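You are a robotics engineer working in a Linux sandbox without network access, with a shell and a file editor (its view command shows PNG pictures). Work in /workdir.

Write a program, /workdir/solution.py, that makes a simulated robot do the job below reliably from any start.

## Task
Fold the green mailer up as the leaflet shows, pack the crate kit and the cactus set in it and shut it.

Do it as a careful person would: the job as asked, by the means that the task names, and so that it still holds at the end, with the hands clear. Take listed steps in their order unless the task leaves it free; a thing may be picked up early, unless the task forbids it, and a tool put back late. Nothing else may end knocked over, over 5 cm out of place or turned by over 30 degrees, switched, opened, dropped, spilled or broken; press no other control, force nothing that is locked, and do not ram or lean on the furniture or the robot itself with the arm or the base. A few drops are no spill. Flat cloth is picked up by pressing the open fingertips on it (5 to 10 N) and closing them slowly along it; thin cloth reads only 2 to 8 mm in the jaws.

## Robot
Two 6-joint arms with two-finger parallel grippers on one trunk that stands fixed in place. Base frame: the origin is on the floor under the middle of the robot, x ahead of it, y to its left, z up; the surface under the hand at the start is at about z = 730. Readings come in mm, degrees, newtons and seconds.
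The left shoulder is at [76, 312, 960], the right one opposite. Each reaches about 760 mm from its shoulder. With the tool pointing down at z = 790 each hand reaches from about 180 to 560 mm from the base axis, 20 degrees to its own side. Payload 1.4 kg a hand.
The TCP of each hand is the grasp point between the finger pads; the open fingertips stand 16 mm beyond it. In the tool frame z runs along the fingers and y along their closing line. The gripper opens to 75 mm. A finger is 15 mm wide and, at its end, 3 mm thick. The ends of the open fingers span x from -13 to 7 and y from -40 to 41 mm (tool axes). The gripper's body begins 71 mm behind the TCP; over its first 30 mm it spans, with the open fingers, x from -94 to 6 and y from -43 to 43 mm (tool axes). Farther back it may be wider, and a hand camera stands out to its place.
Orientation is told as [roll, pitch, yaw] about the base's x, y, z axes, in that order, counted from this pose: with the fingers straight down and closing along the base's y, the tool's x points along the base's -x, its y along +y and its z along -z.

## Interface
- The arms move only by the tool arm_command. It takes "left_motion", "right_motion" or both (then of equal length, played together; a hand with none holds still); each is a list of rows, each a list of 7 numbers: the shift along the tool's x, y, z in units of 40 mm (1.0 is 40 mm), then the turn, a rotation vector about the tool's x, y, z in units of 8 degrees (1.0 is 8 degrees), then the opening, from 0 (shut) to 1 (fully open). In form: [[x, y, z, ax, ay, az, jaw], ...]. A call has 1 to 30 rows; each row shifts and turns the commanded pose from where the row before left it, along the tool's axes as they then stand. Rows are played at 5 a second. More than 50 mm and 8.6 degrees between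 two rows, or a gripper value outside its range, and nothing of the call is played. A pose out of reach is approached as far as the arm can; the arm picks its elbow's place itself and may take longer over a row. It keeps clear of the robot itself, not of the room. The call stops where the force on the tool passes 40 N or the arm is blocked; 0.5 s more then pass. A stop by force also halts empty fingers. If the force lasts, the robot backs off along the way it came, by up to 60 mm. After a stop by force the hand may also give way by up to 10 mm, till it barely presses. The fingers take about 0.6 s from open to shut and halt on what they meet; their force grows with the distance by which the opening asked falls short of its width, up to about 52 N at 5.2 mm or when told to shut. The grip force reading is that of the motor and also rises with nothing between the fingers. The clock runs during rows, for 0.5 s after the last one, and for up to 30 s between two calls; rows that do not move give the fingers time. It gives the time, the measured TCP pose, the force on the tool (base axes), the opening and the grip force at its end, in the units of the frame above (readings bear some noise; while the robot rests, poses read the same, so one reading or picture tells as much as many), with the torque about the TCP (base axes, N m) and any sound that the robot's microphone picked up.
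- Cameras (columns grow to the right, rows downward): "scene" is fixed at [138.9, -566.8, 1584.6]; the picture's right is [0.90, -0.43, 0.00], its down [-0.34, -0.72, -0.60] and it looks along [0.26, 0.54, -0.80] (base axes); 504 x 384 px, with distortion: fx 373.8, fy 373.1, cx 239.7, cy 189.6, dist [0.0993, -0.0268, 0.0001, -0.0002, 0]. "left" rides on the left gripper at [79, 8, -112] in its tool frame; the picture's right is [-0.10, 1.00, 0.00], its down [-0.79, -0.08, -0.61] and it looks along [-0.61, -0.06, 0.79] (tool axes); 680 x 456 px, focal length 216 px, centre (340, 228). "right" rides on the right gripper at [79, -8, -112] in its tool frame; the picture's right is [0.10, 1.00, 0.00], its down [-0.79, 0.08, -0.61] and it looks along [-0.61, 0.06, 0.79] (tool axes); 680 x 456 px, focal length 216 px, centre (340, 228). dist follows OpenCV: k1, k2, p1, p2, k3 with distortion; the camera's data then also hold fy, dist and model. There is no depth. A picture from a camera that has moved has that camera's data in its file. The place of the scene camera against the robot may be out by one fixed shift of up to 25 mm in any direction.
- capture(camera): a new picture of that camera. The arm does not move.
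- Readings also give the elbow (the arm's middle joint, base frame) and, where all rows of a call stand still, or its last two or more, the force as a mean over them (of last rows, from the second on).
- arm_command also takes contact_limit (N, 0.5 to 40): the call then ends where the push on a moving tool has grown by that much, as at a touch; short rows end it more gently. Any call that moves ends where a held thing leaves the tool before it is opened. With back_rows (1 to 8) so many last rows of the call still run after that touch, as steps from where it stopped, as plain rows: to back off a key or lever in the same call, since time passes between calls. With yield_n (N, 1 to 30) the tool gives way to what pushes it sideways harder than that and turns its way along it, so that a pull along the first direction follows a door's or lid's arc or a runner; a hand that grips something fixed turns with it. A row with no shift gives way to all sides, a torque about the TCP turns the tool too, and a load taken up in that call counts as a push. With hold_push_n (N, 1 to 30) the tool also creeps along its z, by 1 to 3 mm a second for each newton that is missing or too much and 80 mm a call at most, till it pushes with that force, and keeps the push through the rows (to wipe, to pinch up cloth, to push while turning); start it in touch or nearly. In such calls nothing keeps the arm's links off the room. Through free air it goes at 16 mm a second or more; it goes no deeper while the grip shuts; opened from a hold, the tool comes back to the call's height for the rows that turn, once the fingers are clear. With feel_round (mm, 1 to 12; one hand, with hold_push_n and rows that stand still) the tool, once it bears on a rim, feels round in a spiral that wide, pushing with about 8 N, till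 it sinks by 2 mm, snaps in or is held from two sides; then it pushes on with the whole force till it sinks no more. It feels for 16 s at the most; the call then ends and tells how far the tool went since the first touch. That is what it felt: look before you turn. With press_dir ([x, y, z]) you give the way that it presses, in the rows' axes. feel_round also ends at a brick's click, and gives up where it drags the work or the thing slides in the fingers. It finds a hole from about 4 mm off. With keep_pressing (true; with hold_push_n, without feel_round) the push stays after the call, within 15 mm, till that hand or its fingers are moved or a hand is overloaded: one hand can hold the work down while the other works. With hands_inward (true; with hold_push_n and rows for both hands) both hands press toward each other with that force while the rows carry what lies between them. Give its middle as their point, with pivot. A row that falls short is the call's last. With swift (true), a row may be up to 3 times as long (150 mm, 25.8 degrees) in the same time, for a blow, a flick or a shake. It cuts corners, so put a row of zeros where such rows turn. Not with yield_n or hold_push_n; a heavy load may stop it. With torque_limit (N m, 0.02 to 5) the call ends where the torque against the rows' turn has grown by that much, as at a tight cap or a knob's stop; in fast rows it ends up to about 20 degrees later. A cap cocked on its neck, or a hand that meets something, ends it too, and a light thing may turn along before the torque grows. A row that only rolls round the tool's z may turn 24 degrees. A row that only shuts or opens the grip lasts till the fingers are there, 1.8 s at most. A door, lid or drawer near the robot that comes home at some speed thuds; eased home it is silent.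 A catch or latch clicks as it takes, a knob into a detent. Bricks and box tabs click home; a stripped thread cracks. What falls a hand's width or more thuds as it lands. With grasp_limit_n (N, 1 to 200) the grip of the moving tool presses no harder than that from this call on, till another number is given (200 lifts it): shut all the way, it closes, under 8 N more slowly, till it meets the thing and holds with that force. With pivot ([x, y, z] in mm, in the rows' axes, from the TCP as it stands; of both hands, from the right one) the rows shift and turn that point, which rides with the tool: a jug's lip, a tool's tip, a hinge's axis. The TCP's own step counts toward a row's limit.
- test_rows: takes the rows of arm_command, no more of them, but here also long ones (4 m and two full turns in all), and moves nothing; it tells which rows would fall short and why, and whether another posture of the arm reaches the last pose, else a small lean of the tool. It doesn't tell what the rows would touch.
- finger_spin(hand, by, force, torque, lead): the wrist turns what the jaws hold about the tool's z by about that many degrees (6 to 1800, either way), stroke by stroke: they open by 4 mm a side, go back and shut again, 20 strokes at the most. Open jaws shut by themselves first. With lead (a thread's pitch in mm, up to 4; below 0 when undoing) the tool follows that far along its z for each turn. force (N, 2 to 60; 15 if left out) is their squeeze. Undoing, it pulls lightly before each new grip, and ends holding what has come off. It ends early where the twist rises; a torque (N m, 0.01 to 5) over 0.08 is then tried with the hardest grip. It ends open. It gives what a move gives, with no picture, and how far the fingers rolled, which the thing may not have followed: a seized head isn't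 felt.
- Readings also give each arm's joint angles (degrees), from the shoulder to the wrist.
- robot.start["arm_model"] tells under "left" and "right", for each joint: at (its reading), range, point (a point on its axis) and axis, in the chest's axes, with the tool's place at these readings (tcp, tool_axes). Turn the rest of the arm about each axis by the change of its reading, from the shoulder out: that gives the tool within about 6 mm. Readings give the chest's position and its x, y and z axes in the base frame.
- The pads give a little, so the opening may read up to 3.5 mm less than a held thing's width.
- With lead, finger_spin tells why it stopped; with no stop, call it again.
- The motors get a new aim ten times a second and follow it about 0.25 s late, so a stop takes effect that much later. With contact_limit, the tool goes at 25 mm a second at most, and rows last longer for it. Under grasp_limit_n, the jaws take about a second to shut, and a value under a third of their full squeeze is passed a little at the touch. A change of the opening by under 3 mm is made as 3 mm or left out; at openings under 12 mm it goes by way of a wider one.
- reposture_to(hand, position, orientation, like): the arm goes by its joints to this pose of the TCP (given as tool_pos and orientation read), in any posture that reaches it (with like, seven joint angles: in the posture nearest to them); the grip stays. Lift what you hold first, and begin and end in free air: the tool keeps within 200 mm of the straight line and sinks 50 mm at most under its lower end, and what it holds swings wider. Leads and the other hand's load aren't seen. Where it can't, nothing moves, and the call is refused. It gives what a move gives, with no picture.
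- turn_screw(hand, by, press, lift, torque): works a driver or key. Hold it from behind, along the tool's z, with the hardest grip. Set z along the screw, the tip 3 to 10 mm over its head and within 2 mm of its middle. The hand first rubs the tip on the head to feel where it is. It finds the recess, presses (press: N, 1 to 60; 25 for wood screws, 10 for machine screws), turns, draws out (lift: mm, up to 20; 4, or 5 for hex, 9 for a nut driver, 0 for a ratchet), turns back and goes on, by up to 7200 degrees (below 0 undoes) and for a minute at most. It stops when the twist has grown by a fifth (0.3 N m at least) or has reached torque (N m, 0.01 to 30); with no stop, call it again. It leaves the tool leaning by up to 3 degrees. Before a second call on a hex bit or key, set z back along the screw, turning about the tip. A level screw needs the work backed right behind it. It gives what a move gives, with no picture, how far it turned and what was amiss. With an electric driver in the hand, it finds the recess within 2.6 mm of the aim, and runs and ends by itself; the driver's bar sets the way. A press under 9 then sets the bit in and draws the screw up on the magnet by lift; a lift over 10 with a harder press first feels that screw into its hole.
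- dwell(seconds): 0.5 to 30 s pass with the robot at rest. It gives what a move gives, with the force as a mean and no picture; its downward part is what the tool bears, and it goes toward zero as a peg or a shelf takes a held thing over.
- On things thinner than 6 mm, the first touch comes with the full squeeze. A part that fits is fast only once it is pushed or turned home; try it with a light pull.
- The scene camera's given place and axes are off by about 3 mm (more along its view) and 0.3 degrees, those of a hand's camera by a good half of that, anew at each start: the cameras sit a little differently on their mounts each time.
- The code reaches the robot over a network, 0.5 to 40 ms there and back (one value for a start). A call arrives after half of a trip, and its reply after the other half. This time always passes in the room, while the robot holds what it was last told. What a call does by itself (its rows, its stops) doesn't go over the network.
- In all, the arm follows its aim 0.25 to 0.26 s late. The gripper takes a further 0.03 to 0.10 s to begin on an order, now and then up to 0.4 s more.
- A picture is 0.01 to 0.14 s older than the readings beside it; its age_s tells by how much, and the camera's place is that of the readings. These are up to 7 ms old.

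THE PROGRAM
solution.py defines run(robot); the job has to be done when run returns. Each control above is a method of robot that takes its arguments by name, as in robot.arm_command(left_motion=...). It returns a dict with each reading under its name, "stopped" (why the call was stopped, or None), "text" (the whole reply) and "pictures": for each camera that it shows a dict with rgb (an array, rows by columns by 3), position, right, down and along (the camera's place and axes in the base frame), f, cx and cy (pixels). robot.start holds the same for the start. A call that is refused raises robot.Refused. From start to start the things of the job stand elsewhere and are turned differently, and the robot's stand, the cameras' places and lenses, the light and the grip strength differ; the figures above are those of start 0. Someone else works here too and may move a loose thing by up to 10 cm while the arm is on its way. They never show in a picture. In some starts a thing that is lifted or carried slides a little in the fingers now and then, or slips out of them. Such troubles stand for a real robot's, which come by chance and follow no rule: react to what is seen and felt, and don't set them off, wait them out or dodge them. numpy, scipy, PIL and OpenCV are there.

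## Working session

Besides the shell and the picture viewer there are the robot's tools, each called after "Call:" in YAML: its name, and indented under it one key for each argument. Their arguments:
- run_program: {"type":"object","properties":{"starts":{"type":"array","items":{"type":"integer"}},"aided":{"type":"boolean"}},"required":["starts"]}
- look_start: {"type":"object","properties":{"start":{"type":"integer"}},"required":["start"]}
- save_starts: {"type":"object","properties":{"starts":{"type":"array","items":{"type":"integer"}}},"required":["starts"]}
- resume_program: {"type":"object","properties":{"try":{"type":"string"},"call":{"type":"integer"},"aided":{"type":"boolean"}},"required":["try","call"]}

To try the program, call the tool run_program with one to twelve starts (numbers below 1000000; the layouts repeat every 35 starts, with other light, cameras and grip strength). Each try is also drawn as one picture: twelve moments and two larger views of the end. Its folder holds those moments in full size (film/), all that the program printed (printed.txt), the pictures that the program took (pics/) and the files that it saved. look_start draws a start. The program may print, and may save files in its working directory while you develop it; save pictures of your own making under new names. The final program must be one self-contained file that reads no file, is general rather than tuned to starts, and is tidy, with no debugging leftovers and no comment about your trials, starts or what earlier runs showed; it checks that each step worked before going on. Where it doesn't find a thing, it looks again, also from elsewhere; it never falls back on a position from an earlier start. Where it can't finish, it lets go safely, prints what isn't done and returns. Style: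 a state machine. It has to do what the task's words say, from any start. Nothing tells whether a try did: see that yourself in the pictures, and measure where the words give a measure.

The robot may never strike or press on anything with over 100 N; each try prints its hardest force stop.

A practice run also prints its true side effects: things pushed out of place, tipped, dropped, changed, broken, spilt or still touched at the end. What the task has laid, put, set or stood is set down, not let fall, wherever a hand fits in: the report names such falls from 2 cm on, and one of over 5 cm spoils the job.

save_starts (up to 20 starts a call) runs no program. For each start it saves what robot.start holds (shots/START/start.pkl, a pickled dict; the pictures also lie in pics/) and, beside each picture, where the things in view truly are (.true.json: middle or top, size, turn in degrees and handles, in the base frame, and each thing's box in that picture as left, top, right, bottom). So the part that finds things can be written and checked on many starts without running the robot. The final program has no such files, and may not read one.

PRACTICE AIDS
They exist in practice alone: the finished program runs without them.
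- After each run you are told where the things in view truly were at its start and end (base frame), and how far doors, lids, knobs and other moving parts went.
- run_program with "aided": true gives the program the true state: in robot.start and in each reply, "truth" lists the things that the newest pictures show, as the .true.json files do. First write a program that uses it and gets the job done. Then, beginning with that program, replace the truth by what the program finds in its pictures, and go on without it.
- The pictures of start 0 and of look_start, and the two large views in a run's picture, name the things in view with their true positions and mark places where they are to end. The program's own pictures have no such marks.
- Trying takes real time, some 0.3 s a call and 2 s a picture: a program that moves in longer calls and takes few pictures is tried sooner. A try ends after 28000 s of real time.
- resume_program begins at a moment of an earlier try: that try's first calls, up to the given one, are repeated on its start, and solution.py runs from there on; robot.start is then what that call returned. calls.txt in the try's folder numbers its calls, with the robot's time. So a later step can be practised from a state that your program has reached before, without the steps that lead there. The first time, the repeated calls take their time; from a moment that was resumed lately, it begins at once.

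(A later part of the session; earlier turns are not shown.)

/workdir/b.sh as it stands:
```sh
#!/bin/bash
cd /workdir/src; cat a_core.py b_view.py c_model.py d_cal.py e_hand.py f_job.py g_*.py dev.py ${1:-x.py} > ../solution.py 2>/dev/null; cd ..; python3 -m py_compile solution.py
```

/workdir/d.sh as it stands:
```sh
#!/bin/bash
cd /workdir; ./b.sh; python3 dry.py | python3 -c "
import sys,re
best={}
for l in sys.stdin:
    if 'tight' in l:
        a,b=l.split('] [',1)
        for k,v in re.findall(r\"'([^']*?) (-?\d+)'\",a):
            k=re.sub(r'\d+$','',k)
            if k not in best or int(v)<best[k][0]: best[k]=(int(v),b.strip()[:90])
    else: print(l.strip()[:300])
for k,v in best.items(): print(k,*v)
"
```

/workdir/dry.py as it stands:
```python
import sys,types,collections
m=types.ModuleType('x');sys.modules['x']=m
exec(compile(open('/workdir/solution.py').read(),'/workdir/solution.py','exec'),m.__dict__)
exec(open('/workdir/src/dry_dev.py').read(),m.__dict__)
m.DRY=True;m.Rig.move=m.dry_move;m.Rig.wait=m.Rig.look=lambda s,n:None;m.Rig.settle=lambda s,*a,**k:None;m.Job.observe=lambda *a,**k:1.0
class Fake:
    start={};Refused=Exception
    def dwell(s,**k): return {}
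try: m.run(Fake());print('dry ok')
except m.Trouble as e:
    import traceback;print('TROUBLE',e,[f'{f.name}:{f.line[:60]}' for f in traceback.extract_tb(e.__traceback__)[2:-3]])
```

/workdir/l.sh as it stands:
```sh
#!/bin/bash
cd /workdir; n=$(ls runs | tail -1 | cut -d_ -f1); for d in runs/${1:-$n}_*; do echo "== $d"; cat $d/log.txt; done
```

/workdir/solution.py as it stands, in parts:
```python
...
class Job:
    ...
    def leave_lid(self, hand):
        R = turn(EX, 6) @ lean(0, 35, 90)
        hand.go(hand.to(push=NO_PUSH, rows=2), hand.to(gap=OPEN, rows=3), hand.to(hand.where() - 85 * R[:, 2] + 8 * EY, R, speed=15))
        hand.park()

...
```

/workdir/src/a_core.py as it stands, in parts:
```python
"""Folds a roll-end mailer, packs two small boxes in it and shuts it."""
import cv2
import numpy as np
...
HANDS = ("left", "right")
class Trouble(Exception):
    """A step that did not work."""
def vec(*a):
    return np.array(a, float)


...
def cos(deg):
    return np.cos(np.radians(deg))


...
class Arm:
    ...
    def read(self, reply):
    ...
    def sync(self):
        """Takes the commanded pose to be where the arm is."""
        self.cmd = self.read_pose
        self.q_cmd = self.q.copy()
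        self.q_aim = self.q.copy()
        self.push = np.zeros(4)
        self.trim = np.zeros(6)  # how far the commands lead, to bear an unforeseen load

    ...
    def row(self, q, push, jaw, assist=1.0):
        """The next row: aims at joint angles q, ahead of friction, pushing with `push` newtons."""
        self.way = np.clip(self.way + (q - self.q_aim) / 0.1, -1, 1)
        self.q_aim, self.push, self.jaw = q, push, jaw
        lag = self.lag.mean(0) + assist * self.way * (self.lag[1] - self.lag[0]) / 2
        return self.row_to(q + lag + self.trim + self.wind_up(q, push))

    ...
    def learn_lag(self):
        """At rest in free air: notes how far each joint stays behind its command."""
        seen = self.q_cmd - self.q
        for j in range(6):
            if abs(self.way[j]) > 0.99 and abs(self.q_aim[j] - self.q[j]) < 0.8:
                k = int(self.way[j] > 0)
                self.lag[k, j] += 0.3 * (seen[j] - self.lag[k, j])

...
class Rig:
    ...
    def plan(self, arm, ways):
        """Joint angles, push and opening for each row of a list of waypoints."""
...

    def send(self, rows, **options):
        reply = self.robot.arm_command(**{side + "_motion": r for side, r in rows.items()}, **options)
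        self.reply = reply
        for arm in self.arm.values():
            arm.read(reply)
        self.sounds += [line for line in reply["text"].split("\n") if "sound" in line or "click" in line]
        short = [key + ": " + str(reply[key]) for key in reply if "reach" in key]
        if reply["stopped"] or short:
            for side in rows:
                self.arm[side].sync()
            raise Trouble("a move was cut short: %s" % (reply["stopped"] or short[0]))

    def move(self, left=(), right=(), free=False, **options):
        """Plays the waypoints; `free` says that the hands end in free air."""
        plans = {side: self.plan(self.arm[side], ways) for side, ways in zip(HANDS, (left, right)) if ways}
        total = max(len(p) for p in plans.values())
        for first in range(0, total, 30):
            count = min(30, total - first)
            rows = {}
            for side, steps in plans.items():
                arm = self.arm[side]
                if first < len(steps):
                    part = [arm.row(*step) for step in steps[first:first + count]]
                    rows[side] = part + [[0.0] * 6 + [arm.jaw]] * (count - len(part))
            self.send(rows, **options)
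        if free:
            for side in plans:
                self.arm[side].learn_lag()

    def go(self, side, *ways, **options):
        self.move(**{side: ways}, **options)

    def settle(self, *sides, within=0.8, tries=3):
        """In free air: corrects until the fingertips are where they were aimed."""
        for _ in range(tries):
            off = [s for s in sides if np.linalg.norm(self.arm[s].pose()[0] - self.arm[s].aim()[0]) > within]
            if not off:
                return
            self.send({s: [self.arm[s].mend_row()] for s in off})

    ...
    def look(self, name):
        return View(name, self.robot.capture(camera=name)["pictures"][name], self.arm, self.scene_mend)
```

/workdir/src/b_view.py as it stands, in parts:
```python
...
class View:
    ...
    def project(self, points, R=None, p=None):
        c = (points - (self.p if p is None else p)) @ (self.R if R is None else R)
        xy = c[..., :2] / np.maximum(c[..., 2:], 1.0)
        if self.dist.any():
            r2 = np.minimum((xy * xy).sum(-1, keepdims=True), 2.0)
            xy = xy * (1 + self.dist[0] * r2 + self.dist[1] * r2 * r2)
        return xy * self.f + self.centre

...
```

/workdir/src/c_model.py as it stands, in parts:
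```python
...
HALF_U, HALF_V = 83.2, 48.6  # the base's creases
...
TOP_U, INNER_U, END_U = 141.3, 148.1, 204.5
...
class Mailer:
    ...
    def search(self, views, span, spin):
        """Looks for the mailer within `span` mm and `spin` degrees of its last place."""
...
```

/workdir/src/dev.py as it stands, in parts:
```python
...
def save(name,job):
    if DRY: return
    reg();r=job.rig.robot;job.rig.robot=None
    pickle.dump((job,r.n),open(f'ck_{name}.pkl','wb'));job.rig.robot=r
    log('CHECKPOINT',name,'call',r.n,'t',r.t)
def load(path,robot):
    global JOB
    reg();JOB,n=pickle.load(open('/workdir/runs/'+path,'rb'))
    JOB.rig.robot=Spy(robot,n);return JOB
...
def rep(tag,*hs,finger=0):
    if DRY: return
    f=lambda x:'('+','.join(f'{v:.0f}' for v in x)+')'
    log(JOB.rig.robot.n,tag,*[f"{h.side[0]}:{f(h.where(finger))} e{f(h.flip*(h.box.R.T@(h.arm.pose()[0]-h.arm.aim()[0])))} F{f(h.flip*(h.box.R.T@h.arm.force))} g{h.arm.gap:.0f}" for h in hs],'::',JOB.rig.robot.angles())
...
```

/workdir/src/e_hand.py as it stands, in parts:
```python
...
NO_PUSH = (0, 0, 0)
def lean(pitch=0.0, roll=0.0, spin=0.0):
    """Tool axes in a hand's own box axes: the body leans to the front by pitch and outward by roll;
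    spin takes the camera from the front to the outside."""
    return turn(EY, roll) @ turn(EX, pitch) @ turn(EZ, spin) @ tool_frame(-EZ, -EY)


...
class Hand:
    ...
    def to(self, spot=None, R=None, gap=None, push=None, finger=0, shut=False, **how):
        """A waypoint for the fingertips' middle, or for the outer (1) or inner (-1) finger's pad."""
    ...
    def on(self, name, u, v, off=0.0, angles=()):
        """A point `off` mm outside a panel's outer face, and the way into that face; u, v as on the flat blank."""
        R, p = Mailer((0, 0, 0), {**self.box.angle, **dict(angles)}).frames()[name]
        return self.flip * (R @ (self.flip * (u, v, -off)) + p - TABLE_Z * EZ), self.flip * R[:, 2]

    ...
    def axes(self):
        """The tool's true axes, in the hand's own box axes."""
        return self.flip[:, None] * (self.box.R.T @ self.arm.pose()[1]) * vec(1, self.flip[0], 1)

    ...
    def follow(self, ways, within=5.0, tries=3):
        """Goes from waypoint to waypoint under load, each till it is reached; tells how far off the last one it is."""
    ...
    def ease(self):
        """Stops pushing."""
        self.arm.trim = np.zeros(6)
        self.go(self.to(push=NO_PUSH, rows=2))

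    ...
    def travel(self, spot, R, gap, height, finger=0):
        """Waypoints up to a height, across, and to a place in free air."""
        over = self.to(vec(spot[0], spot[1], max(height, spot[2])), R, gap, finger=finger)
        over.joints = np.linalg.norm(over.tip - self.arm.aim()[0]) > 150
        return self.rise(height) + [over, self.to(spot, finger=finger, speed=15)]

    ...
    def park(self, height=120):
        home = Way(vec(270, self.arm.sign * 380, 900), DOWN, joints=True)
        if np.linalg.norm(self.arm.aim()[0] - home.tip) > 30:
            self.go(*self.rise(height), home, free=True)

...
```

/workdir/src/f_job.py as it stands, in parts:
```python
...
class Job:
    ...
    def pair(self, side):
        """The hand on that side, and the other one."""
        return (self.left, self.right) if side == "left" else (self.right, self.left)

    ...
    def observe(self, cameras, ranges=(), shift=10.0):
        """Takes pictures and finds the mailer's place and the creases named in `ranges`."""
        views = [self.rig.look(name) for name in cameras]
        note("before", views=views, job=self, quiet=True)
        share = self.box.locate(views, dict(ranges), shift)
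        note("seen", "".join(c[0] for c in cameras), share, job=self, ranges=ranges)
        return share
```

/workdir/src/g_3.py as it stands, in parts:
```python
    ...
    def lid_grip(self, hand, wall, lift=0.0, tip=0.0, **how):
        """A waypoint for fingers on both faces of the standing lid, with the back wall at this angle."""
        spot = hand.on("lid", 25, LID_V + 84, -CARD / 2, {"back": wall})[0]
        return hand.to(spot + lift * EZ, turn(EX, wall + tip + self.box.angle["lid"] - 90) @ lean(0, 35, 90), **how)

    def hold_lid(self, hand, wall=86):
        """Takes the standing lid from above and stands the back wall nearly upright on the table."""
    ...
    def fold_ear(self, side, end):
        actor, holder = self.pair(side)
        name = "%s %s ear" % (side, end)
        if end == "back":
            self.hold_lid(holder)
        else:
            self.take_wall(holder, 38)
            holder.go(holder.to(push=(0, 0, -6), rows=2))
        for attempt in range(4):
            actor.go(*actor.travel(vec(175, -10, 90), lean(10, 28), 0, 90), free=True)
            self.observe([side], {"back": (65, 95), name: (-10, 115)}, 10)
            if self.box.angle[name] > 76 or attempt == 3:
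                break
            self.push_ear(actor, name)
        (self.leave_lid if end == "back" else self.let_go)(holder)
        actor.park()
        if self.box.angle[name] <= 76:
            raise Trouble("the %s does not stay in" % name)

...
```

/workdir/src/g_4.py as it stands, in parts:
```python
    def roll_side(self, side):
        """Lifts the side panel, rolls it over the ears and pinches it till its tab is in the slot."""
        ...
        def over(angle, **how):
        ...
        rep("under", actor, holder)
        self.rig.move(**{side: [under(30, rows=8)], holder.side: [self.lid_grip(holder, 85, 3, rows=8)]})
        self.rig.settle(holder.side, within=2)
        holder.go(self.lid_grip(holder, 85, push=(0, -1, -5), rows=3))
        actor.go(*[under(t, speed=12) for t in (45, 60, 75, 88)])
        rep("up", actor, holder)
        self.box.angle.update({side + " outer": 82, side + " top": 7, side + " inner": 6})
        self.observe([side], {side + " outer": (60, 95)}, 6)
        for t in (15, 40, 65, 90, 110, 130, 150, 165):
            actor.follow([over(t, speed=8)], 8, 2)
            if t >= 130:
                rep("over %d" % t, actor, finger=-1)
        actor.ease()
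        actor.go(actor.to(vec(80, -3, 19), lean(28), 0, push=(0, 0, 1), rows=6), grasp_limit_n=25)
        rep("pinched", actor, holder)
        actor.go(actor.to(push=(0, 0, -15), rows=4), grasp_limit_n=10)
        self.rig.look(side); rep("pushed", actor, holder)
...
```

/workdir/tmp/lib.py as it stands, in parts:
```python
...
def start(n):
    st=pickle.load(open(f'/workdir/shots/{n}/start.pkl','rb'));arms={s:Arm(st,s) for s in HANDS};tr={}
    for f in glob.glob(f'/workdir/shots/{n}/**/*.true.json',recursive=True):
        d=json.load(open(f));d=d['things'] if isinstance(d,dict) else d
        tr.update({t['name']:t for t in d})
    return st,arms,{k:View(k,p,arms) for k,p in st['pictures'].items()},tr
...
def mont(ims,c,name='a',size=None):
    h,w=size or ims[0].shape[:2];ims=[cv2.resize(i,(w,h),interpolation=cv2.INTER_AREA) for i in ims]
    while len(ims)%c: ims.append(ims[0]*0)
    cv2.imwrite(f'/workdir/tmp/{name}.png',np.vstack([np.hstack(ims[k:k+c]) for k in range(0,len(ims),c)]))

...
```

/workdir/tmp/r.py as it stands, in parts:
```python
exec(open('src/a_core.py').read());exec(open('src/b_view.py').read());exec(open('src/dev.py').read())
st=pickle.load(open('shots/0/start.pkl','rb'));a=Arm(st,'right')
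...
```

Call:
resume_program:
  try: "047_start0"
  call: 205
  aided: true

```text
start 0: the program ran to its end; ended at 519 s after 23 calls; force stops 0; side effects: mailer lid is still touched; mailer flap is still touched; mailer right side is still touched; mailer right inner is still touched; picture: runs/052_start0/film.png
truly, at the start (base frame, mm): green mailer middle [398.0, 28.0, 731.0], turned -102.0 degrees; crate kit middle [585.0, 206.0, 738.0], turned -118.0 degrees; green mailer inside top [402.0, 27.0, 733.0], turned -102.0 degrees; cactus set middle [526.0, -179.0, 738.0], turned -158.0 degrees; stair tread middle [271.0, -570.0, 772.0], turned -180.0 degrees; stair tread middle [368.0, -570.0, 772.0], turned -180.0 degrees; newel post middle [470.0, -542.0, 769.0], turned 180.0 degrees; glazed roof panel middle [118.0, -560.0, 738.0], turned 180.0 degrees; stair tread middle [271.0, -662.0, 772.0], turned -180.0 degrees; stair tread middle [368.0, -662.0, 772.0], turned -180.0 degrees; pole sleeve middle [520.0, -542.0, 763.0], turned 180.0 degrees; green mailer left inner wall middle [434.0, 200.0, 731.0], turned to -0.0 degrees (shut 90.0, open 0.0); tiled stair base middle [520.0, -675.0, 839.0], turned 180.0 degrees; green mailer right inner wall middle [363.0, -145.0, 731.0], turned to -0.0 degrees (shut 90.0, open 0.0); green mailer left wall top middle [428.0, 169.0, 731.0], turned to -0.0 degrees (shut 90.0, open 0.0); green mailer right wall top middle [369.0, -114.0, 731.0], turned to -0.0 degrees (shut 90.0, open 0.0)
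truly, at the end (base frame, mm): green mailer middle [414.0, -14.0, 731.0], turned -89.0 degrees; crate kit middle [585.0, 206.0, 738.0], turned -118.0 degrees; green mailer inside top [418.0, -14.0, 733.0], turned -89.0 degrees; cactus set middle [526.0, -179.0, 738.0], turned -158.0 degrees; green mailer right inner wall middle [415.0, -83.0, 763.0], turned to 76.7 degrees (shut 90.0, open 0.0); green mailer right outer wall middle [415.0, -98.0, 761.0], turned to 88.6 degrees (shut 90.0, open 0.0); green mailer right front ear middle [386.0, -95.0, 760.0], turned to 89.2 degrees (shut 90.0, open 0.0); green mailer right wall top middle [415.0, -95.0, 790.0], turned to 86.2 degrees (shut 90.0, open 0.0); green mailer right back ear middle [443.0, -94.0, 759.0], turned to 89.2 degrees (shut 90.0, open 0.0); green mailer tuck flap middle [467.0, -14.0, 909.0], turned to -0.4 degrees (shut 90.0, open 0.0); green mailer lid middle [465.0, -14.0, 836.0], turned to -0.3 degrees (shut 90.0, open 0.0); green mailer left lid wing middle [464.0, 79.0, 836.0], turned to -0.9 degrees (shut 90.0, open 0.0); green mailer front wall middle [363.0, -15.0, 760.0], turned to 85.8 degrees (shut 90.0, open 0.0); green mailer right lid wing middle [465.0, -107.0, 836.0], turned to 4.1 degrees (shut 90.0, open 0.0); green mailer back wall middle [463.0, -14.0, 761.0], turned to 88.9 degrees (shut 90.0, open 0.0); green mailer left back ear middle [441.0, 68.0, 759.0], turned to 84.2 degrees (shut 90.0, open 0.0)
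truly, parts that move: green mailer left inner wall turns from 90 (shut) to 0 (open) degrees: -0 at the start, -0 to 0.1 on the way, 0.1 at the end; green mailer right inner wall turns from 90 (shut) to 0 (open) degrees: -0 at the start, -0 to 76.7 on the way, 76.7 at the end; green mailer left wall top turns from 90 (shut) to 0 (open) degrees: -0 at the start, -0 to 0.2 on the way, 0.2 at the end; green mailer right wall top turns from 90 (shut) to 0 (open) degrees: -0 at the start, -0 to 96.7 on the way, 86.2 at the end; green mailer right outer wall turns from 90 (shut) to 0 (open) degrees: 0.4 at the start, 0.4 to 90.4 on the way, 88.6 at the end; green mailer tuck flap turns from 90 (shut) to 0 (open) degrees: 0.8 at the start, -0.9 to 0.8 on the way, -0.4 at the end; green mailer lid turns from 90 (shut) to 0 (open) degrees: 1 at the start, -1 to 1.5 on the way, -0.3 at the end; green mailer left lid wing turns from 90 (shut) to 0 (open) degrees: -1 at the start, -1 to -0.9 on the way, -0.9 at the end
```

```bash
cd /workdir && ./l.sh
```

```text
== runs/052_start0
207 lid l:(27,56,142) e(1,-1,-1) F(1,-1,6) g2 :: F=85 B=85 Lfe=91 Lbe=84 Rfe=95 Rbe=86 Rw=4 |407,-20,-90
209 seen r 0.96 [404.5  -8.3 -88.4] B~84 ::  |407,-20,-90
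213 under r:(193,-4,38) e(0,-2,-4) F(1,1,-2) g0 l:(27,56,199) e(3,2,2) F(-1,4,1) g2 :: B=79 Ro=7 Rt=4 Ri=4 |421,-17,-89 tilt 14
219 up r:(94,-4,104) e(1,-0,-4) F(1,-0,-2) g0 l:(29,57,143) e(4,-0,-0) F(2,1,6) g2 :: B=90 Rbe=88 Ro=79 Rt=7 Ri=7 |413,-15,-89 tilt 1
220 seen r 0.85 [410.   -5.8 -87.8] B~84 Ro~79 ::  |413,-15,-89 tilt 1
226 over 130 r:(45,0,38) e(2,3,4) F(3,-2,3) g45 :: Ro=90 Rt=96 Ri=29 |412,-16,-89
227 over 150 r:(55,1,24) e(3,4,2) F(1,-2,2) g34 :: Rfe=89 Ri=55 |412,-16,-89
   # 228 ['stopped in row 1 (right hand): the held thing left the tool; the commanded pose is now the measured one']
EXC Trouble('a move was cut short: stopped in row 1 (right hand): the held thing left the tool; the commanded pose is now the measured one') ['roll_side:actor.follow([over(t, speed=8)], 8, 2)', 'follow:self.trace([way])', 'trace:self.go(*ways[k:k + step])']
```

```bash
cd /workdir && sed -n 1,30p src/a_core.py | grep -n "import\|class\|\"\"\"" ; python3 - <<'E'
p='src/a_core.py';s=open(p).read()
a=s.index('    def send(self');b=s.index('    def go(self, side')
s=s[:a]+'''    def send(self, rows, **options):
        """Plays rows and tells how many were done: fewer only if the fingers lost touch with something."""
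        reply = self.robot.arm_command(**{side + "_motion": r for side, r in rows.items()}, **options)
        self.reply = reply
        for arm in self.arm.values():
            arm.read(reply)
        self.sounds += [line for line in reply["text"].split("\\n") if "sound" in line or "click" in line]
        stop = reply["stopped"] or "".join(str(reply[key]) for key in reply if "reach" in key)
        if not stop:
            return max(len(r) for r in rows.values())
        for side in rows:
            self.arm[side].sync()
        if "left the tool" not in stop:
            raise Trouble("a move was cut short: " + stop)
        return int(re.search(r"stopped in row (\\d+)", reply["text"] + "stopped in row 1").group(1)) - 1

    def move(self, left=(), right=(), free=False, carrying=False, **options):
        """Plays the waypoints; `free` says that the hands end in free air, `carrying` that a thing must stay in them."""
        plans = {side: self.plan(self.arm[side], ways) for side, ways in zip(HANDS, (left, right)) if ways}
        first, total, stops = 0, max(len(p) for p in plans.values()), 0
        while first < total:
            count = min(30, total - first)
            rows = {}
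            for side, steps in plans.items():
                arm = self.arm[side]
                if first < len(steps):
                    part = [arm.row(*step) for step in steps[first:first + count]]
                    rows[side] = part + [[0.0] * 6 + [arm.jaw]] * (count - len(part))
            done = self.send(rows, **options)
            first, stops = first + done, stops + (done < count)
            if stops > (0 if carrying else 5):
                raise Trouble("something slipped from the fingers")
        if free:
            for side in plans:
                self.arm[side].learn_lag()

'''+s[b:]
s=s.replace("import cv2","import re\n\nimport cv2",1)
open(p,'w').write(s)
E
head -12 src/a_core.py; ./d.sh
```

```text
1:"""Folds a roll-end mailer, packs two small boxes in it and shuts it."""
2:import cv2
3:import numpy as np
4:from scipy.optimize import least_squares
14:class Trouble(Exception):
15:    """A step that did not work."""
28:    """Rotation matrix of a rotation vector in radians."""
"""Folds a roll-end mailer, packs two small boxes in it and shuts it."""
import re

import cv2
import numpy as np
from scipy.optimize import least_squares

# ---------------------------------------------------------------- geometry
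TABLE_Z = 730.0
TIP = 16.0  # the fingertips stand this far beyond the TCP
DOWN = np.diag([-1.0, 1.0, -1.0])
EX, EY, EZ = np.eye(3)
dry ok
tuck/L -5 'roll_side:self.hold_lid(holder, 85)', 'hold_lid:hand.go(self.lid_grip(hand, wall, speed='
right inner/R -14 'roll_side:actor.go(actor.to(vec(80, -3, 19), lean(']
```

Call:
resume_program:
  try: "047_start0"
  call: 205
  aided: true

```text
start 0: the program ran to its end; ended at 543 s after 39 calls; force stops 0; side effects: none; picture: runs/053_start0/film.png
truly, at the start (base frame, mm): green mailer middle [398.0, 28.0, 731.0], turned -102.0 degrees; crate kit middle [585.0, 206.0, 738.0], turned -118.0 degrees; green mailer inside top [402.0, 27.0, 733.0], turned -102.0 degrees; cactus set middle [526.0, -179.0, 738.0], turned -158.0 degrees; stair tread middle [271.0, -570.0, 772.0], turned -180.0 degrees; stair tread middle [368.0, -570.0, 772.0], turned -180.0 degrees; newel post middle [470.0, -542.0, 769.0], turned 180.0 degrees; glazed roof panel middle [118.0, -560.0, 738.0], turned 180.0 degrees; stair tread middle [271.0, -662.0, 772.0], turned -180.0 degrees; stair tread middle [368.0, -662.0, 772.0], turned -180.0 degrees; pole sleeve middle [520.0, -542.0, 763.0], turned 180.0 degrees; green mailer left inner wall middle [434.0, 200.0, 731.0], turned to -0.0 degrees (shut 90.0, open 0.0); tiled stair base middle [520.0, -675.0, 839.0], turned 180.0 degrees; green mailer right inner wall middle [363.0, -145.0, 731.0], turned to -0.0 degrees (shut 90.0, open 0.0); green mailer left wall top middle [428.0, 169.0, 731.0], turned to -0.0 degrees (shut 90.0, open 0.0); green mailer right wall top middle [369.0, -114.0, 731.0], turned to -0.0 degrees (shut 90.0, open 0.0)
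truly, at the end (base frame, mm): green mailer middle [414.0, -23.0, 731.0], turned -88.0 degrees; crate kit middle [585.0, 206.0, 738.0], turned -118.0 degrees; green mailer inside top [418.0, -23.0, 733.0], turned -88.0 degrees; cactus set middle [526.0, -179.0, 738.0], turned -158.0 degrees; stair tread middle [271.0, -570.0, 772.0], turned -180.0 degrees; stair tread middle [368.0, -570.0, 772.0], turned -180.0 degrees; glazed roof panel middle [118.0, -560.0, 738.0], turned 180.0 degrees; newel post middle [470.0, -542.0, 769.0], turned 180.0 degrees; green mailer left inner wall middle [409.0, 154.0, 733.0], turned to 0.1 degrees (shut 90.0, open 0.0); stair tread middle [271.0, -662.0, 772.0], turned -180.0 degrees; green mailer right wall top middle [418.0, -142.0, 779.0], turned to 56.0 degrees (shut 90.0, open 0.0); green mailer left wall top middle [410.0, 122.0, 732.0], turned to 0.2 degrees (shut 90.0, open 0.0); green mailer right inner wall middle [417.0, -115.0, 794.0], turned to 49.9 degrees (shut 90.0, open 0.0); stair tread middle [368.0, -662.0, 772.0], turned -180.0 degrees; pole sleeve middle [520.0, -542.0, 763.0], turned 180.0 degrees; green mailer right outer wall middle [417.0, -125.0, 754.0], turned to 50.2 degrees (shut 90.0, open 0.0)
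truly, parts that move: green mailer left inner wall turns from 90 (shut) to 0 (open) degrees: -0 at the start, -0 to 0.1 on the way, 0.1 at the end; green mailer right inner wall turns from 90 (shut) to 0 (open) degrees: -0 at the start, -0 to 89.9 on the way, 49.9 at the end; green mailer left wall top turns from 90 (shut) to 0 (open) degrees: -0 at the start, -0 to 0.2 on the way, 0.2 at the end; green mailer right wall top turns from 90 (shut) to 0 (open) degrees: -0 at the start, -0 to 98.2 on the way, 56 at the end; green mailer right outer wall turns from 90 (shut) to 0 (open) degrees: 0.4 at the start, 0.4 to 90.4 on the way, 50.2 at the end; green mailer tuck flap turns from 90 (shut) to 0 (open) degrees: 0.8 at the start, -0.5 to 0.8 on the way, 0.4 at the end; green mailer lid turns from 90 (shut) to 0 (open) degrees: 1 at the start, -1.2 to 1.6 on the way, 1.4 at the end; green mailer left lid wing turns from 90 (shut) to 0 (open) degrees: -1 at the start, -1 to -0.9 on the way, -0.9 at the end
```

```bash
cd /workdir && ./l.sh
```

```text
== runs/053_start0
207 lid l:(28,55,142) e(2,-1,-1) F(0,-1,4) g2 :: F=85 B=85 Lfe=91 Lbe=84 Rfe=95 Rbe=86 Rw=4 |407,-20,-90
209 seen r 0.96 [404.5  -8.1 -88.5] B~84 ::  |407,-20,-90
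215 under r:(192,-6,37) e(-1,-3,-4) F(1,0,-2) g0 l:(28,52,195) e(3,-2,-2) F(1,-1,1) g2 :: B=78 Ro=8 Rt=4 Ri=4 |415,-18,-90 tilt 14
221 up r:(96,-4,106) e(2,-0,-3) F(1,-1,-1) g0 l:(28,55,143) e(3,-2,-1) F(0,3,5) g2 :: B=88 Rbe=88 Ro=80 Rt=7 Ri=7 |408,-18,-90
222 seen r 0.88 [405.9  -7.9 -88.3] B~84 Ro~80 ::  |408,-18,-90
228 over 130 r:(45,1,36) e(2,3,2) F(3,-1,2) g45 :: Ro=90 Rt=95 Ri=33 |408,-19,-90
230 over 150 r:(62,2,24) e(8,4,2) F(6,-2,5) g32 :: Rfe=89 Rt=98 Ri=62 |408,-18,-89
   # 232 ['stopped in row 1 (right hand): the held thing left the tool; the commanded pose is now the measured one']
233 over 165 r:(57,5,22) e(-5,8,5) F(-0,0,3) g22 :: Rw=2 |410,-12,-88
235 pinched r:(70,2,23) e(-11,5,5) F(1,-1,-0) g21 l:(36,56,143) e(11,1,-1) F(1,0,0) g2 :: Rt=96 Ri=66 |408,-14,-88 tilt 1
237 pushed r:(71,-2,20) e(-10,1,2) F(1,-0,15) g22 l:(36,56,142) e(11,0,-1) F(0,0,-1) g2 ::  |406,-13,-88
   # 238 ['stopped in row 2 (right hand): the held thing left the tool; the commanded pose is now the measured one']
241 seen r 0.76 [397.2  -4.2 -86.2] B~83 Rbe~90 Ro~50 Rt~90 Ri~90 :: B=84 lid=2 Rfe=87 Rbe=86 Ro=51 Rt=56 Ri=50 |400,-16,-88
CHECKPOINT side1 call 244 t 543.10
```

```bash
cd /workdir && python3 - <<'E'
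p='src/g_4.py';s=open(p).read()
a=s.index('        for t in (15, 40')
s=s[:a]+'''        for t in (15, 40, 65, 90, 110, 130, 146):
            actor.follow([over(t, speed=8)], 8, 2)
        rep("over %d" % t, actor, finger=-1)
        self.leave_lid(holder)
        rep("alone", actor, finger=-1)
'''
open(p,'w').write(s)
E
cat > src/x.py <<'E'
@guard
def run(robot):
    j=load('047_start0/ck_ears.pkl',robot)
    j.roll_side('right');save('hook',j)
    a=j.right
    def st(tag): j.rig.look('right') if DRY else None; rep(tag+' roll %.0f'%np.degrees(np.arcsin(-a.axes()[2,1])),a,finger=-1)
    a.ease();st('eased')
    a.go(a.to(vec(53,-3,18),lean(28,-7),37,finger=-1,speed=4));st('rolled')
    a.go(a.to(vec(75,-3,20),lean(28,-7),15,finger=-1,shut=True,rows=8),grasp_limit_n=25);st('shut')
    a.go(a.to(vec(75,-3,20),lean(28,0),10,finger=-1,shut=True,rows=4));st('flat')
    a.go(a.to(push=(0,0,-14),rows=4));st('push')
    a.go(a.to(vec(75,-3,18),lean(28,-16),20,finger=-1,shut=True,rows=8));st('tilt')
    a.go(a.to(vec(75,-3,18),lean(28,0),10,finger=-1,shut=True,rows=8));st('flat')
    a.go(a.to(gap=30, push=NO_PUSH, rows=3), a.to(vec(80, -25, 75), lean(28, 22), 40, speed=12), grasp_limit_n=200)
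    j.rig.look('right');st('off')
E
./d.sh
```

```text
dry ok
tuck/L -5 'roll_side:self.hold_lid(holder, 85)', 'hold_lid:hand.go(self.lid_grip(hand, wall, speed='
right inner/R -14 ]
```

Call:
resume_program:
  try: "047_start0"
  call: 205
  aided: true

```text
start 0: the program ran to its end; ended at 542 s after 34 calls; force stops 0; side effects: none; picture: runs/054_start0/film.png
truly, at the start (base frame, mm): green mailer middle [398.0, 28.0, 731.0], turned -102.0 degrees; crate kit middle [585.0, 206.0, 738.0], turned -118.0 degrees; green mailer inside top [402.0, 27.0, 733.0], turned -102.0 degrees; cactus set middle [526.0, -179.0, 738.0], turned -158.0 degrees; stair tread middle [271.0, -570.0, 772.0], turned -180.0 degrees; stair tread middle [368.0, -570.0, 772.0], turned -180.0 degrees; newel post middle [470.0, -542.0, 769.0], turned 180.0 degrees; glazed roof panel middle [118.0, -560.0, 738.0], turned 180.0 degrees; stair tread middle [271.0, -662.0, 772.0], turned -180.0 degrees; stair tread middle [368.0, -662.0, 772.0], turned -180.0 degrees; pole sleeve middle [520.0, -542.0, 763.0], turned 180.0 degrees; green mailer left inner wall middle [434.0, 200.0, 731.0], turned to -0.0 degrees (shut 90.0, open 0.0); tiled stair base middle [520.0, -675.0, 839.0], turned 180.0 degrees; green mailer right inner wall middle [363.0, -145.0, 731.0], turned to -0.0 degrees (shut 90.0, open 0.0); green mailer left wall top middle [428.0, 169.0, 731.0], turned to -0.0 degrees (shut 90.0, open 0.0); green mailer right wall top middle [369.0, -114.0, 731.0], turned to -0.0 degrees (shut 90.0, open 0.0)
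truly, at the end (base frame, mm): green mailer middle [407.0, -15.0, 731.0], turned -92.0 degrees; crate kit middle [585.0, 206.0, 738.0], turned -118.0 degrees; green mailer inside top [411.0, -15.0, 733.0], turned -92.0 degrees; cactus set middle [526.0, -179.0, 738.0], turned -158.0 degrees; green mailer right wall top middle [405.0, -95.0, 790.0], turned to 84.9 degrees (shut 90.0, open 0.0); green mailer right front ear middle [376.0, -94.0, 760.0], turned to 89.4 degrees (shut 90.0, open 0.0); green mailer right inner wall middle [405.0, -92.0, 762.0], turned to 94.4 degrees (shut 90.0, open 0.0); green mailer right outer wall middle [405.0, -99.0, 761.0], turned to 89.5 degrees (shut 90.0, open 0.0); green mailer right lid wing middle [455.0, -110.0, 836.0], turned to 3.4 degrees (shut 90.0, open 0.0); green mailer right back ear middle [433.0, -96.0, 760.0], turned to 89.4 degrees (shut 90.0, open 0.0); green mailer front wall middle [358.0, -14.0, 760.0], turned to 88.2 degrees (shut 90.0, open 0.0); green mailer lid middle [459.0, -17.0, 836.0], turned to 0.1 degrees (shut 90.0, open 0.0); green mailer back wall middle [457.0, -17.0, 761.0], turned to 88.1 degrees (shut 90.0, open 0.0); green mailer tuck flap middle [461.0, -17.0, 909.0], turned to 0.5 degrees (shut 90.0, open 0.0); green mailer left front ear middle [381.0, 65.0, 760.0], turned to 90.4 degrees (shut 90.0, open 0.0); green mailer left back ear middle [438.0, 66.0, 760.0], turned to 84.0 degrees (shut 90.0, open 0.0)
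truly, parts that move: green mailer left inner wall turns from 90 (shut) to 0 (open) degrees: -0 at the start, -0 to 0.1 on the way, 0.1 at the end; green mailer right inner wall turns from 90 (shut) to 0 (open) degrees: -0 at the start, -0.2 to 111.5 on the way, 94.4 at the end; green mailer left wall top turns from 90 (shut) to 0 (open) degrees: -0 at the start, -0 to 0.2 on the way, 0.2 at the end; green mailer right wall top turns from 90 (shut) to 0 (open) degrees: -0 at the start, -0 to 98 on the way, 84.9 at the end; green mailer right outer wall turns from 90 (shut) to 0 (open) degrees: 0.4 at the start, 0.4 to 90.4 on the way, 89.5 at the end; green mailer tuck flap turns from 90 (shut) to 0 (open) degrees: 0.8 at the start, -1.1 to 0.8 on the way, 0.5 at the end; green mailer lid turns from 90 (shut) to 0 (open) degrees: 1 at the start, -0.8 to 1.5 on the way, 0.1 at the end; green mailer left lid wing turns from 90 (shut) to 0 (open) degrees: -1 at the start, -1 to -0.9 on the way, -0.9 at the end
```

```bash
cd /workdir && ./l.sh
```

```text
== runs/054_start0
207 lid l:(27,56,142) e(1,-1,-1) F(1,-1,6) g2 :: F=85 B=85 Lfe=91 Lbe=84 Rfe=95 Rbe=86 Rw=4 |407,-20,-90
209 seen r 0.97 [404.6  -8.1 -88.3] B~84 ::  |407,-20,-90
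213 under r:(193,-5,37) e(1,-2,-5) F(0,-1,-2) g0 l:(26,55,197) e(1,1,0) F(-1,3,1) g2 :: B=79 Ro=8 Rt=4 Ri=4 |420,-19,-90 tilt 14
219 up r:(118,-2,91) e(25,1,-18) F(7,-1,-1) g0 l:(29,56,142) e(4,-1,-2) F(3,1,6) g2 :: B=91 Rbe=88 Ro=68 Rt=1 Ri=-0 |411,-16,-91 tilt 1
220 seen r 0.68 [409.3  -4.3 -88.4] B~84 Ro~64 Rt~7 Ri~6 ::  |411,-16,-91 tilt 1
228 over 146 r:(59,2,27) e(8,5,3) F(7,-5,8) g35 :: B=87 Rfe=89 Ro=89 Rt=98 Ri=58 Rw=6 |407,-15,-89 tilt 1
230 alone r:(50,-3,23) e(-2,-0,-2) F(2,-2,3) g34 :: Ri=50 Rw=4 |401,-14,-87
CHECKPOINT hook call 230 t 526.80
231 eased roll -10 r:(51,-3,23) e(-1,0,-1) F(0,-1,0) g34 ::  |401,-13,-87
232 rolled roll 7 r:(51,-2,20) e(-3,1,2) F(2,-2,0) g35 :: Ri=55 |404,-12,-88
233 shut roll 4 r:(64,2,26) e(-12,6,4) F(-1,0,1) g10 :: Rbe=90 Ro=90 Rt=71 Ri=109 |407,-3,-88 tilt 1
234 flat roll -1 r:(71,3,24) e(-5,6,4) F(-2,2,0) g9 :: Rt=69 Ri=111 |408,-8,-89 tilt 1
235 push roll -1 r:(71,0,22) e(-4,3,2) F(-1,0,14) g9 ::  |409,-8,-89 tilt 1
   # 236 ['heard: click']
236 tilt roll 10 r:(63,2,20) e(-17,5,1) F(5,-2,16) g13 :: Rt=85 Ri=96 |412,-1,-90
237 flat roll -2 r:(65,2,20) e(-8,6,1) F(-2,0,11) g9 :: F=88 |412,-1,-90 tilt 3
239 off roll -22 r:(62,-26,82) e(0,-1,-1) F(0,2,-1) g40 ::  |407,-15,-92
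```

```bash
cd /workdir && cat > src/g_4.py <<'E'

    def hover(self, hand, ranges):
        """Looks at the mailer from over the hand's own side of it."""
        hand.go(*hand.travel(vec(175, -10, 90), lean(10, 28), 0, 90), free=True)
        return self.observe([hand.side], ranges, 10)

    def roll_side(self, side):
        """Lifts the side panel, rolls it over the ears and pinches it till its tab is in the slot."""
        actor, holder = self.pair(side)
        outer, top, inner = (side + part for part in (" outer", " top", " inner"))

        def under(angle, reach=108, shift=(0, 0, 0), **how):
            spot = actor.on(outer, HALF_U + reach, -3, 5, {outer: angle})[0]
            return actor.to(spot + shift, lean(28, np.interp(angle, (30, 90), (50, 40))), 0, **how)

        def over(angle, **how):
            roll = np.interp(angle, (0, 60, 90, 120, 150), (40, 27, 25, 19, 10))
            spot, inward = actor.on(inner, INNER_U + 42, -3, np.interp(angle, (60, 130), (4, 0)),
                                    {outer: 90, top: min(angle, 90), inner: max(0, angle - 90)})
            gap = max(0.0, (np.interp(angle, (0, 45, 90, 130), (80, 94, 93, 87)) - spot[0]) / cos(roll))
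            return actor.to(spot, lean(28, roll), gap, inward * np.interp(angle, (90, 140), (1.5, 0)), finger=-1, **how)

        self.hold_lid(holder, 85)
        self.hover(actor, {"back": (60, 95)})
        actor.go(under(0, 150, (0, 0, 50), speed=20), free=True)
        holder.go(self.lid_grip(holder, 86, 54, 3, push=NO_PUSH, speed=8))
        self.rig.settle(holder.side, within=2)
        actor.go(under(0, 145, (0, 0, 20), speed=12), under(0, 108, (0, 0, 18), speed=10), under(0, 108, (0, 0, 46), speed=8))
        self.rig.move(**{side: [under(30, rows=8)], holder.side: [self.lid_grip(holder, 82, 8, rows=8)]})
        self.rig.settle(holder.side, within=2)
        holder.go(self.lid_grip(holder, 77, push=(0, 0, -4), rows=4))
        actor.go(*[under(t, speed=12) for t in (45, 60, 75, 88)])
        rep("up", actor, holder)
        self.box.angle.update({outer: 80, top: 7, inner: 7, "back": 80})
        self.observe([side], {outer: (50, 95), "back": (65, 95)}, 6)
        if self.box.angle[outer] < 65:
            raise Trouble("the %s wall did not rise" % side)
        holder.go(self.lid_grip(holder, 87, push=(0, -1.5, -4), speed=4))
        actor.go(*[over(t, speed=8) for t in (15, 40, 65, 90, 110, 130, 146)])
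        rep("over", actor, finger=-1)
        self.leave_lid(holder)
        clicked = self.lock_tab(actor)
        self.box.angle.update({name: 90 for name in (outer, top, inner, side + " front ear", side + " back ear")}, front=87, back=86)
        self.hover(actor, {outer: (40, 95), "back": (70, 95)})
        actor.park()
        if not clicked:
            raise Trouble("the %s tab is not in its slot" % side)

    def lock_tab(self, hand):
        """Pinches the doubled wall, its tab riding over the base, then rocks the hand to drive the tab down."""
        def pinch(w, roll, gap, **how):
            return hand.to(vec(75, -3, w), lean(28, roll), gap, finger=-1, shut=True, **how)

        heard = len(self.rig.sounds)
        for attempt in range(3):
            hand.go(hand.to(vec(53, -3, 18), lean(28, -7 - 3 * attempt), 37, NO_PUSH, finger=-1, speed=4))
            hand.go(pinch(20, -7 - 3 * attempt, 15, rows=8), pinch(20, 0, 10, rows=4), grasp_limit_n=25)
            rep("shut", hand, finger=-1)
            if hand.arm.gap < 13:
                hand.go(hand.to(push=(0, 0, -14 - 3 * attempt), rows=3), pinch(18, -16 - 3 * attempt, 20, rows=8), pinch(18, 0, 10, rows=6))
                rep("rocked", hand, finger=-1)
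            clicked = any("click" in sound for sound in self.rig.sounds[heard:])
            if clicked:
                break
        hand.go(hand.to(push=NO_PUSH, rows=2), hand.to(gap=30, rows=3), hand.to(vec(80, -25, 75), lean(28, 15), 36, speed=12),
                grasp_limit_n=200)
        return clicked
E
python3 - <<'E'
p='/workdir/src/g_3.py';s=open(p).read()
s=s.replace('''            actor.go(*actor.travel(vec(175, -10, 90), lean(10, 28), 0, 90), free=True)
            self.observe([side], {"back": (65, 95), name: (-10, 115)}, 10)
''','''            self.hover(actor, {"back": (65, 95), name: (-10, 115)})
''')
open(p,'w').write(s)
E
cat > src/x.py <<'E'
@guard
def run(robot):
    j=load('047_start0/ck_ears.pkl',robot)
    j.roll_side('right');save('side1',j)
    j.roll_side('left');j.observe(['left','right'],{'back':(70,95),'lid':(-10,20)});save('sides',j)
E
./d.sh
```

```text
TROUBLE the right tab is not in its slot []
tuck/L -6 'roll_side:holder.go(self.lid_grip(holder, 87, push']
right inner/R -14 'roll_side:clicked = self.lock_tab(actor)', 'lock_tab:hand.go(hand.to(vec(53, -3, 18), lea
```

Call:
resume_program:
  try: "047_start0"
  call: 205
  aided: true

```text
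start 0: the program ran to its end; ended at 612 s after 58 calls; force stops 0; side effects: none; picture: runs/055_start0/film.png
truly, at the start (base frame, mm): green mailer middle [398.0, 28.0, 731.0], turned -102.0 degrees; crate kit middle [585.0, 206.0, 738.0], turned -118.0 degrees; green mailer inside top [402.0, 27.0, 733.0], turned -102.0 degrees; cactus set middle [526.0, -179.0, 738.0], turned -158.0 degrees; stair tread middle [271.0, -570.0, 772.0], turned -180.0 degrees; stair tread middle [368.0, -570.0, 772.0], turned -180.0 degrees; newel post middle [470.0, -542.0, 769.0], turned 180.0 degrees; glazed roof panel middle [118.0, -560.0, 738.0], turned 180.0 degrees; stair tread middle [271.0, -662.0, 772.0], turned -180.0 degrees; stair tread middle [368.0, -662.0, 772.0], turned -180.0 degrees; pole sleeve middle [520.0, -542.0, 763.0], turned 180.0 degrees; green mailer left inner wall middle [434.0, 200.0, 731.0], turned to -0.0 degrees (shut 90.0, open 0.0); tiled stair base middle [520.0, -675.0, 839.0], turned 180.0 degrees; green mailer right inner wall middle [363.0, -145.0, 731.0], turned to -0.0 degrees (shut 90.0, open 0.0); green mailer left wall top middle [428.0, 169.0, 731.0], turned to -0.0 degrees (shut 90.0, open 0.0); green mailer right wall top middle [369.0, -114.0, 731.0], turned to -0.0 degrees (shut 90.0, open 0.0)
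truly, at the end (base frame, mm): green mailer middle [421.0, -15.0, 731.0], turned -88.0 degrees; crate kit middle [585.0, 206.0, 738.0], turned -118.0 degrees; green mailer inside top [425.0, -15.0, 733.0], turned -88.0 degrees; cactus set middle [526.0, -179.0, 738.0], turned -158.0 degrees; stair tread middle [271.0, -570.0, 772.0], turned -180.0 degrees; stair tread middle [368.0, -570.0, 772.0], turned -180.0 degrees; glazed roof panel middle [118.0, -560.0, 738.0], turned 180.0 degrees; newel post middle [470.0, -542.0, 769.0], turned 180.0 degrees; stair tread middle [271.0, -662.0, 772.0], turned -180.0 degrees; stair tread middle [368.0, -662.0, 772.0], turned -180.0 degrees; pole sleeve middle [520.0, -542.0, 763.0], turned 180.0 degrees; green mailer left lid wing middle [468.0, 79.0, 836.0], turned to -0.9 degrees (shut 90.0, open 0.0); green mailer left wall top middle [419.0, 65.0, 790.0], turned to 82.0 degrees (shut 90.0, open 0.0); green mailer right wall top middle [423.0, -95.0, 790.0], turned to 84.0 degrees (shut 90.0, open 0.0); green mailer right lid wing middle [472.0, -107.0, 836.0], turned to 3.9 degrees (shut 90.0, open 0.0); green mailer left outer wall middle [419.0, 68.0, 761.0], turned to 89.6 degrees (shut 90.0, open 0.0)
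truly, parts that move: green mailer left inner wall turns from 90 (shut) to 0 (open) degrees: -0 at the start, -0 to 113.5 on the way, 97.2 at the end; green mailer right inner wall turns from 90 (shut) to 0 (open) degrees: -0 at the start, -0 to 113.6 on the way, 95.2 at the end; green mailer left wall top turns from 90 (shut) to 0 (open) degrees: -0 at the start, -0 to 99 on the way, 82 at the end; green mailer right wall top turns from 90 (shut) to 0 (open) degrees: -0 at the start, -0 to 98.2 on the way, 84 at the end; green mailer right outer wall turns from 90 (shut) to 0 (open) degrees: 0.4 at the start, 0.4 to 90.1 on the way, 89.5 at the end; green mailer tuck flap turns from 90 (shut) to 0 (open) degrees: 0.8 at the start, -0.9 to 1.1 on the way, 0.6 at the end; green mailer lid turns from 90 (shut) to 0 (open) degrees: 1 at the start, -2.2 to 1.5 on the way, -1.3 at the end; green mailer left lid wing turns from 90 (shut) to 0 (open) degrees: -1 at the start, -1 to -0.9 on the way, -0.9 at the end
```

```bash
cd /workdir && ./l.sh
```

```text
== runs/055_start0
207 lid l:(27,56,142) e(1,-1,-1) F(1,-1,6) g2 :: F=85 B=85 Lfe=91 Lbe=84 Rfe=95 Rbe=86 Rw=4 |407,-20,-90
209 seen r 0.97 [404.6  -8.1 -88.3] B~84 ::  |407,-20,-90
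221 up r:(95,-5,106) e(2,-1,-3) F(2,-1,-2) g0 l:(31,77,141) e(8,2,-1) F(2,-3,3) g2 :: B=79 Ro=77 Rt=8 Ri=7 |408,-12,-90 tilt 1
222 seen r 0.96 [407.8  -1.4 -87.9] B~77 Ro~76 ::  |408,-12,-90 tilt 1
224 over r:(58,1,31) e(7,4,5) F(5,-4,4) g36 :: B=88 Rfe=89 Rbe=89 Ro=89 Rt=98 Ri=51 Rw=7 |408,-12,-88
228 shut r:(70,3,26) e(-4,6,5) F(-2,3,1) g9 :: B=86 Rt=66 Ri=114 Rw=4 |410,-5,-89 tilt 1
   # 229 ['heard: click']
229 rocked r:(71,0,21) e(-5,3,3) F(-2,1,14) g9 :: F=88 B=88 Rt=85 Ri=96 |410,-5,-89 tilt 1
232 seen r 0.90 [410.4   5.4 -86.9] B~87 Ro~90 Rt~90 Ri~90 ::  |410,-5,-89
CHECKPOINT side1 call 233 t 543.10
235 lid r:(27,57,143) e(3,2,1) F(1,-3,4) g2 ::  |410,-5,-89 tilt 2
237 seen l 0.80 [413.3   5.6 -86.9] B~86 Rt~90 ::  |410,-5,-89 tilt 2
249 up l:(97,-2,106) e(4,1,-3) F(0,1,-1) g0 r:(26,80,143) e(4,5,2) F(-1,3,5) g2 :: B=89 Lbe=88 Lo=78 Lt=7 Li=6 |417,-9,-88 tilt 10
250 seen l 0.46 [413.3   5.6 -86.9] B~80 Lbe~83 Lo~80 Rt~90 ::  |417,-9,-88 tilt 10
252 over l:(47,0,33) e(-4,3,5) F(4,-3,3) g36 :: Lo=90 Lt=99 Li=40 |414,-9,-90
256 shut l:(65,5,26) e(-9,9,6) F(-3,1,0) g9 :: Lt=66 Li=114 |419,-17,-90 tilt 1
   # 257 ['heard: click']
257 rocked l:(62,3,21) e(-13,6,2) F(-3,1,11) g9 :: Lt=82 Li=98 |421,-21,-88 tilt 3
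260 seen l 0.89 [422.7  -3.7 -86.7] B~88 lid~3 Lo~91 Lt~90 Li~90 Rt~90 :: F=89 |421,-15,-88
263 seen lr 0.91 [423.2  -3.8 -86.7] B~87 lid~4 Lt~90 Li~90 Rt~90 Ri~90 ::  |421,-15,-88
CHECKPOINT sides call 263 t 612.40
```

```bash
cd /workdir && cat src/b_view.py; ls shots | wc -l; ls shots/3 shots/3/*/ | head -20; python3 - <<'E'
exec(open('/workdir/tmp/lib.py').read())
st,arms,vs,tr=start(3)
for k in ('crate kit','cactus set','green mailer inside'): print(tr[k])
ims=[]
for name in ('crate kit','cactus set'):
  for n in range(0,24,2):
    st,arms,vs,tr=start(n)
    if name not in tr: ims.append(np.zeros((120,120,3),np.uint8));continue
    v=vs['scene'];p=v.project(np.array([tr[name]['centre']],float))[0]
    ims.append(cv2.resize(cv2.getRectSubPix(np.ascontiguousarray(v.rgb[...,::-1]),(50,50),tuple(map(float,p))),(120,120),interpolation=cv2.INTER_NEAREST))
mont(ims,12)
E
```

```text
# ---------------------------------------------------------------- pictures
class View:
    """A picture with its camera; a hand's camera is placed by the arm's calibration."""

    def __init__(self, name, picture, arms, mend=None):
        self.name = name
        self.rgb = np.asarray(picture["rgb"])
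        self.f = vec(picture["f"], picture.get("fy", picture["f"]))
        self.centre = vec(picture["cx"], picture["cy"])
        self.dist = np.asarray(picture.get("dist", np.zeros(5)), float)
        u, _, vt = np.linalg.svd(np.column_stack([picture[k] for k in ("right", "down", "along")]))
        self.R, self.p = u @ vt, np.array(picture["position"], float)
        self.arm = arm = arms.get(name)
        if arm is not None:
            tcp, tool = arm.read_pose
            self.mount = tool.T @ self.R, tool.T @ (self.p - tcp)
            self.q, self.way = arm.q.copy(), arm.way.copy()
            self.torque = arm.weight_torque(self.q)
            self.R, self.p = self.placed(arm.cal)
        elif mend is not None:
            self.R, self.p = mend[0] @ self.R, self.p + mend[1]
        self.nudge = np.zeros(6)
        self.free = self.unhidden(arms)
        f = self.rgb.astype(np.float32)
        self.green = cv2.GaussianBlur((f[..., 1] - f[..., 0]) / (f.sum(-1) + 20), (0, 0), 0.7)
        self.mix = f[..., 1] - 0.85 * f[..., 0]

    def placed(self, cal):
        tcp, tool = self.arm.fk(self.q + self.arm.slack(self.q, self.way, cal, self.torque))
        return tool @ rotv(np.radians(cal[9:12])) @ self.mount[0], tcp + tool @ (self.mount[1] + cal[6:9])

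    def mend(self, nudge):
        """Shifts (mm) and turns (degrees) the camera by `nudge` from where it was placed."""
        step, self.nudge = nudge - self.nudge, nudge
        self.R, self.p = rotv(np.radians(step[3:])) @ self.R, self.p + step[:3]

    def unhidden(self, arms):
        """1 where the robot itself does not hide the scene."""
        mask = np.ones(self.rgb.shape[:2], np.uint8)
        for arm in arms.values():
            for hull in arm.hulls(whole=arm is not self.arm):
                hull = hull[(hull - self.p) @ self.R[:, 2] > 8]
                if len(hull) > 2:
                    uv = np.clip(self.project(hull), -3000, 3000).astype(np.int32)
                    cv2.fillConvexPoly(mask, cv2.convexHull(uv), 0)
        return cv2.erode(mask, np.ones((7, 7), np.uint8), borderValue=0).astype(np.float32)

    def project(self, points, R=None, p=None):
        c = (points - (self.p if p is None else p)) @ (self.R if R is None else R)
        xy = c[..., :2] / np.maximum(c[..., 2:], 1.0)
        if self.dist.any():
            r2 = np.minimum((xy * xy).sum(-1, keepdims=True), 2.0)
            xy = xy * (1 + self.dist[0] * r2 + self.dist[1] * r2 * r2)
        return xy * self.f + self.centre

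    def rays(self, uv):
        seen = xy = (uv - self.centre) / self.f
        for _ in range(4 * self.dist.any()):
            r2 = np.minimum((xy * xy).sum(-1, keepdims=True), 2.0)
            xy = seen / (1 + self.dist[0] * r2 + self.dist[1] * r2 * r2)
        return np.concatenate([xy, np.ones_like(xy[..., :1])], -1) @ self.R.T

    def on_plane(self, uv, z):
        rays = self.rays(uv)
        return self.p + rays * ((z - self.p[2]) / np.minimum(rays[..., 2:], -1e-3))

    def edges(self, uv, normal, reach):
        """Pixels along each normal to where the green ends, and whether it does."""
        s = np.arange(-reach - 3, reach + 3.01, 0.5)
        line = uv[:, None] + s[None, :, None] * normal[:, None]
        g = sample(self.green, line)
        before, after = g[:, :-12], np.minimum.reduce([g[:, k:len(s) - 12 + k] for k in (8, 10, 12)])
        valid = (before > GREEN) & (after < 0.45 * before) & (sample(self.free, line)[:, 6:-6] > 0.99)
        score = valid * (g[:, 4:-8] - g[:, 8:-4]) * (1 - 0.4 * np.abs(s[6:-6]) / reach)
        k, rows = score.argmax(1), np.arange(len(uv))[:, None]
        window = sample(self.mix, line)[rows, k[:, None] + np.arange(13)]
        window[:, 6:] = np.minimum.accumulate(window[:, 6:], axis=1)
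        share = (window - window[:, -1:]) / np.maximum(window[:, :1] - window[:, -1:], 1e-3)
        return s[k] + 0.5 * (np.clip(share, 0, 1).sum(1) - 0.5), score.max(1) > 0.02


GREEN = 0.05  # the least green index of the card


def sample(image, uv):
    flat = np.clip(uv, -9, 9999).astype(np.float32).reshape(-1, 2)
    rows = np.pad(flat, ((0, -len(flat) % 1000 or 1000), (0, 0))).reshape(-1, 1000, 2)
    return cv2.remap(image, rows, None, cv2.INTER_LINEAR).ravel()[:len(flat)].reshape(uv.shape[:-1])
38
shots/3:
pics
start.pkl

shots/3/pics/:
000_left.json
000_left.png
000_left.true.json
000_right.json
000_right.png
000_right.true.json
000_scene.json
000_scene.png
000_scene.true.json
{'name': 'crate kit', 'centre': [608.0, 138.0, 738.0], 'size': [84.0, 52.0, 17.0], 'yaw': 19.0, 'tilt': 0, 'foot_top_z': [730.0, 747.0], 'box': [174, 266, 205, 289]}
{'name': 'cactus set', 'centre': [638.0, -236.0, 738.0], 'size': [56.0, 46.0, 17.0], 'yaw': 127.0, 'tilt': 0, 'foot_top_z': [730.0, 747.0], 'box': [50, 300, 83, 323]}
{'name': 'green mailer inside', 'top': [453.0, -57.0, 733.0], 'size': [122.0, 70.0], 'yaw': -84.0}
```

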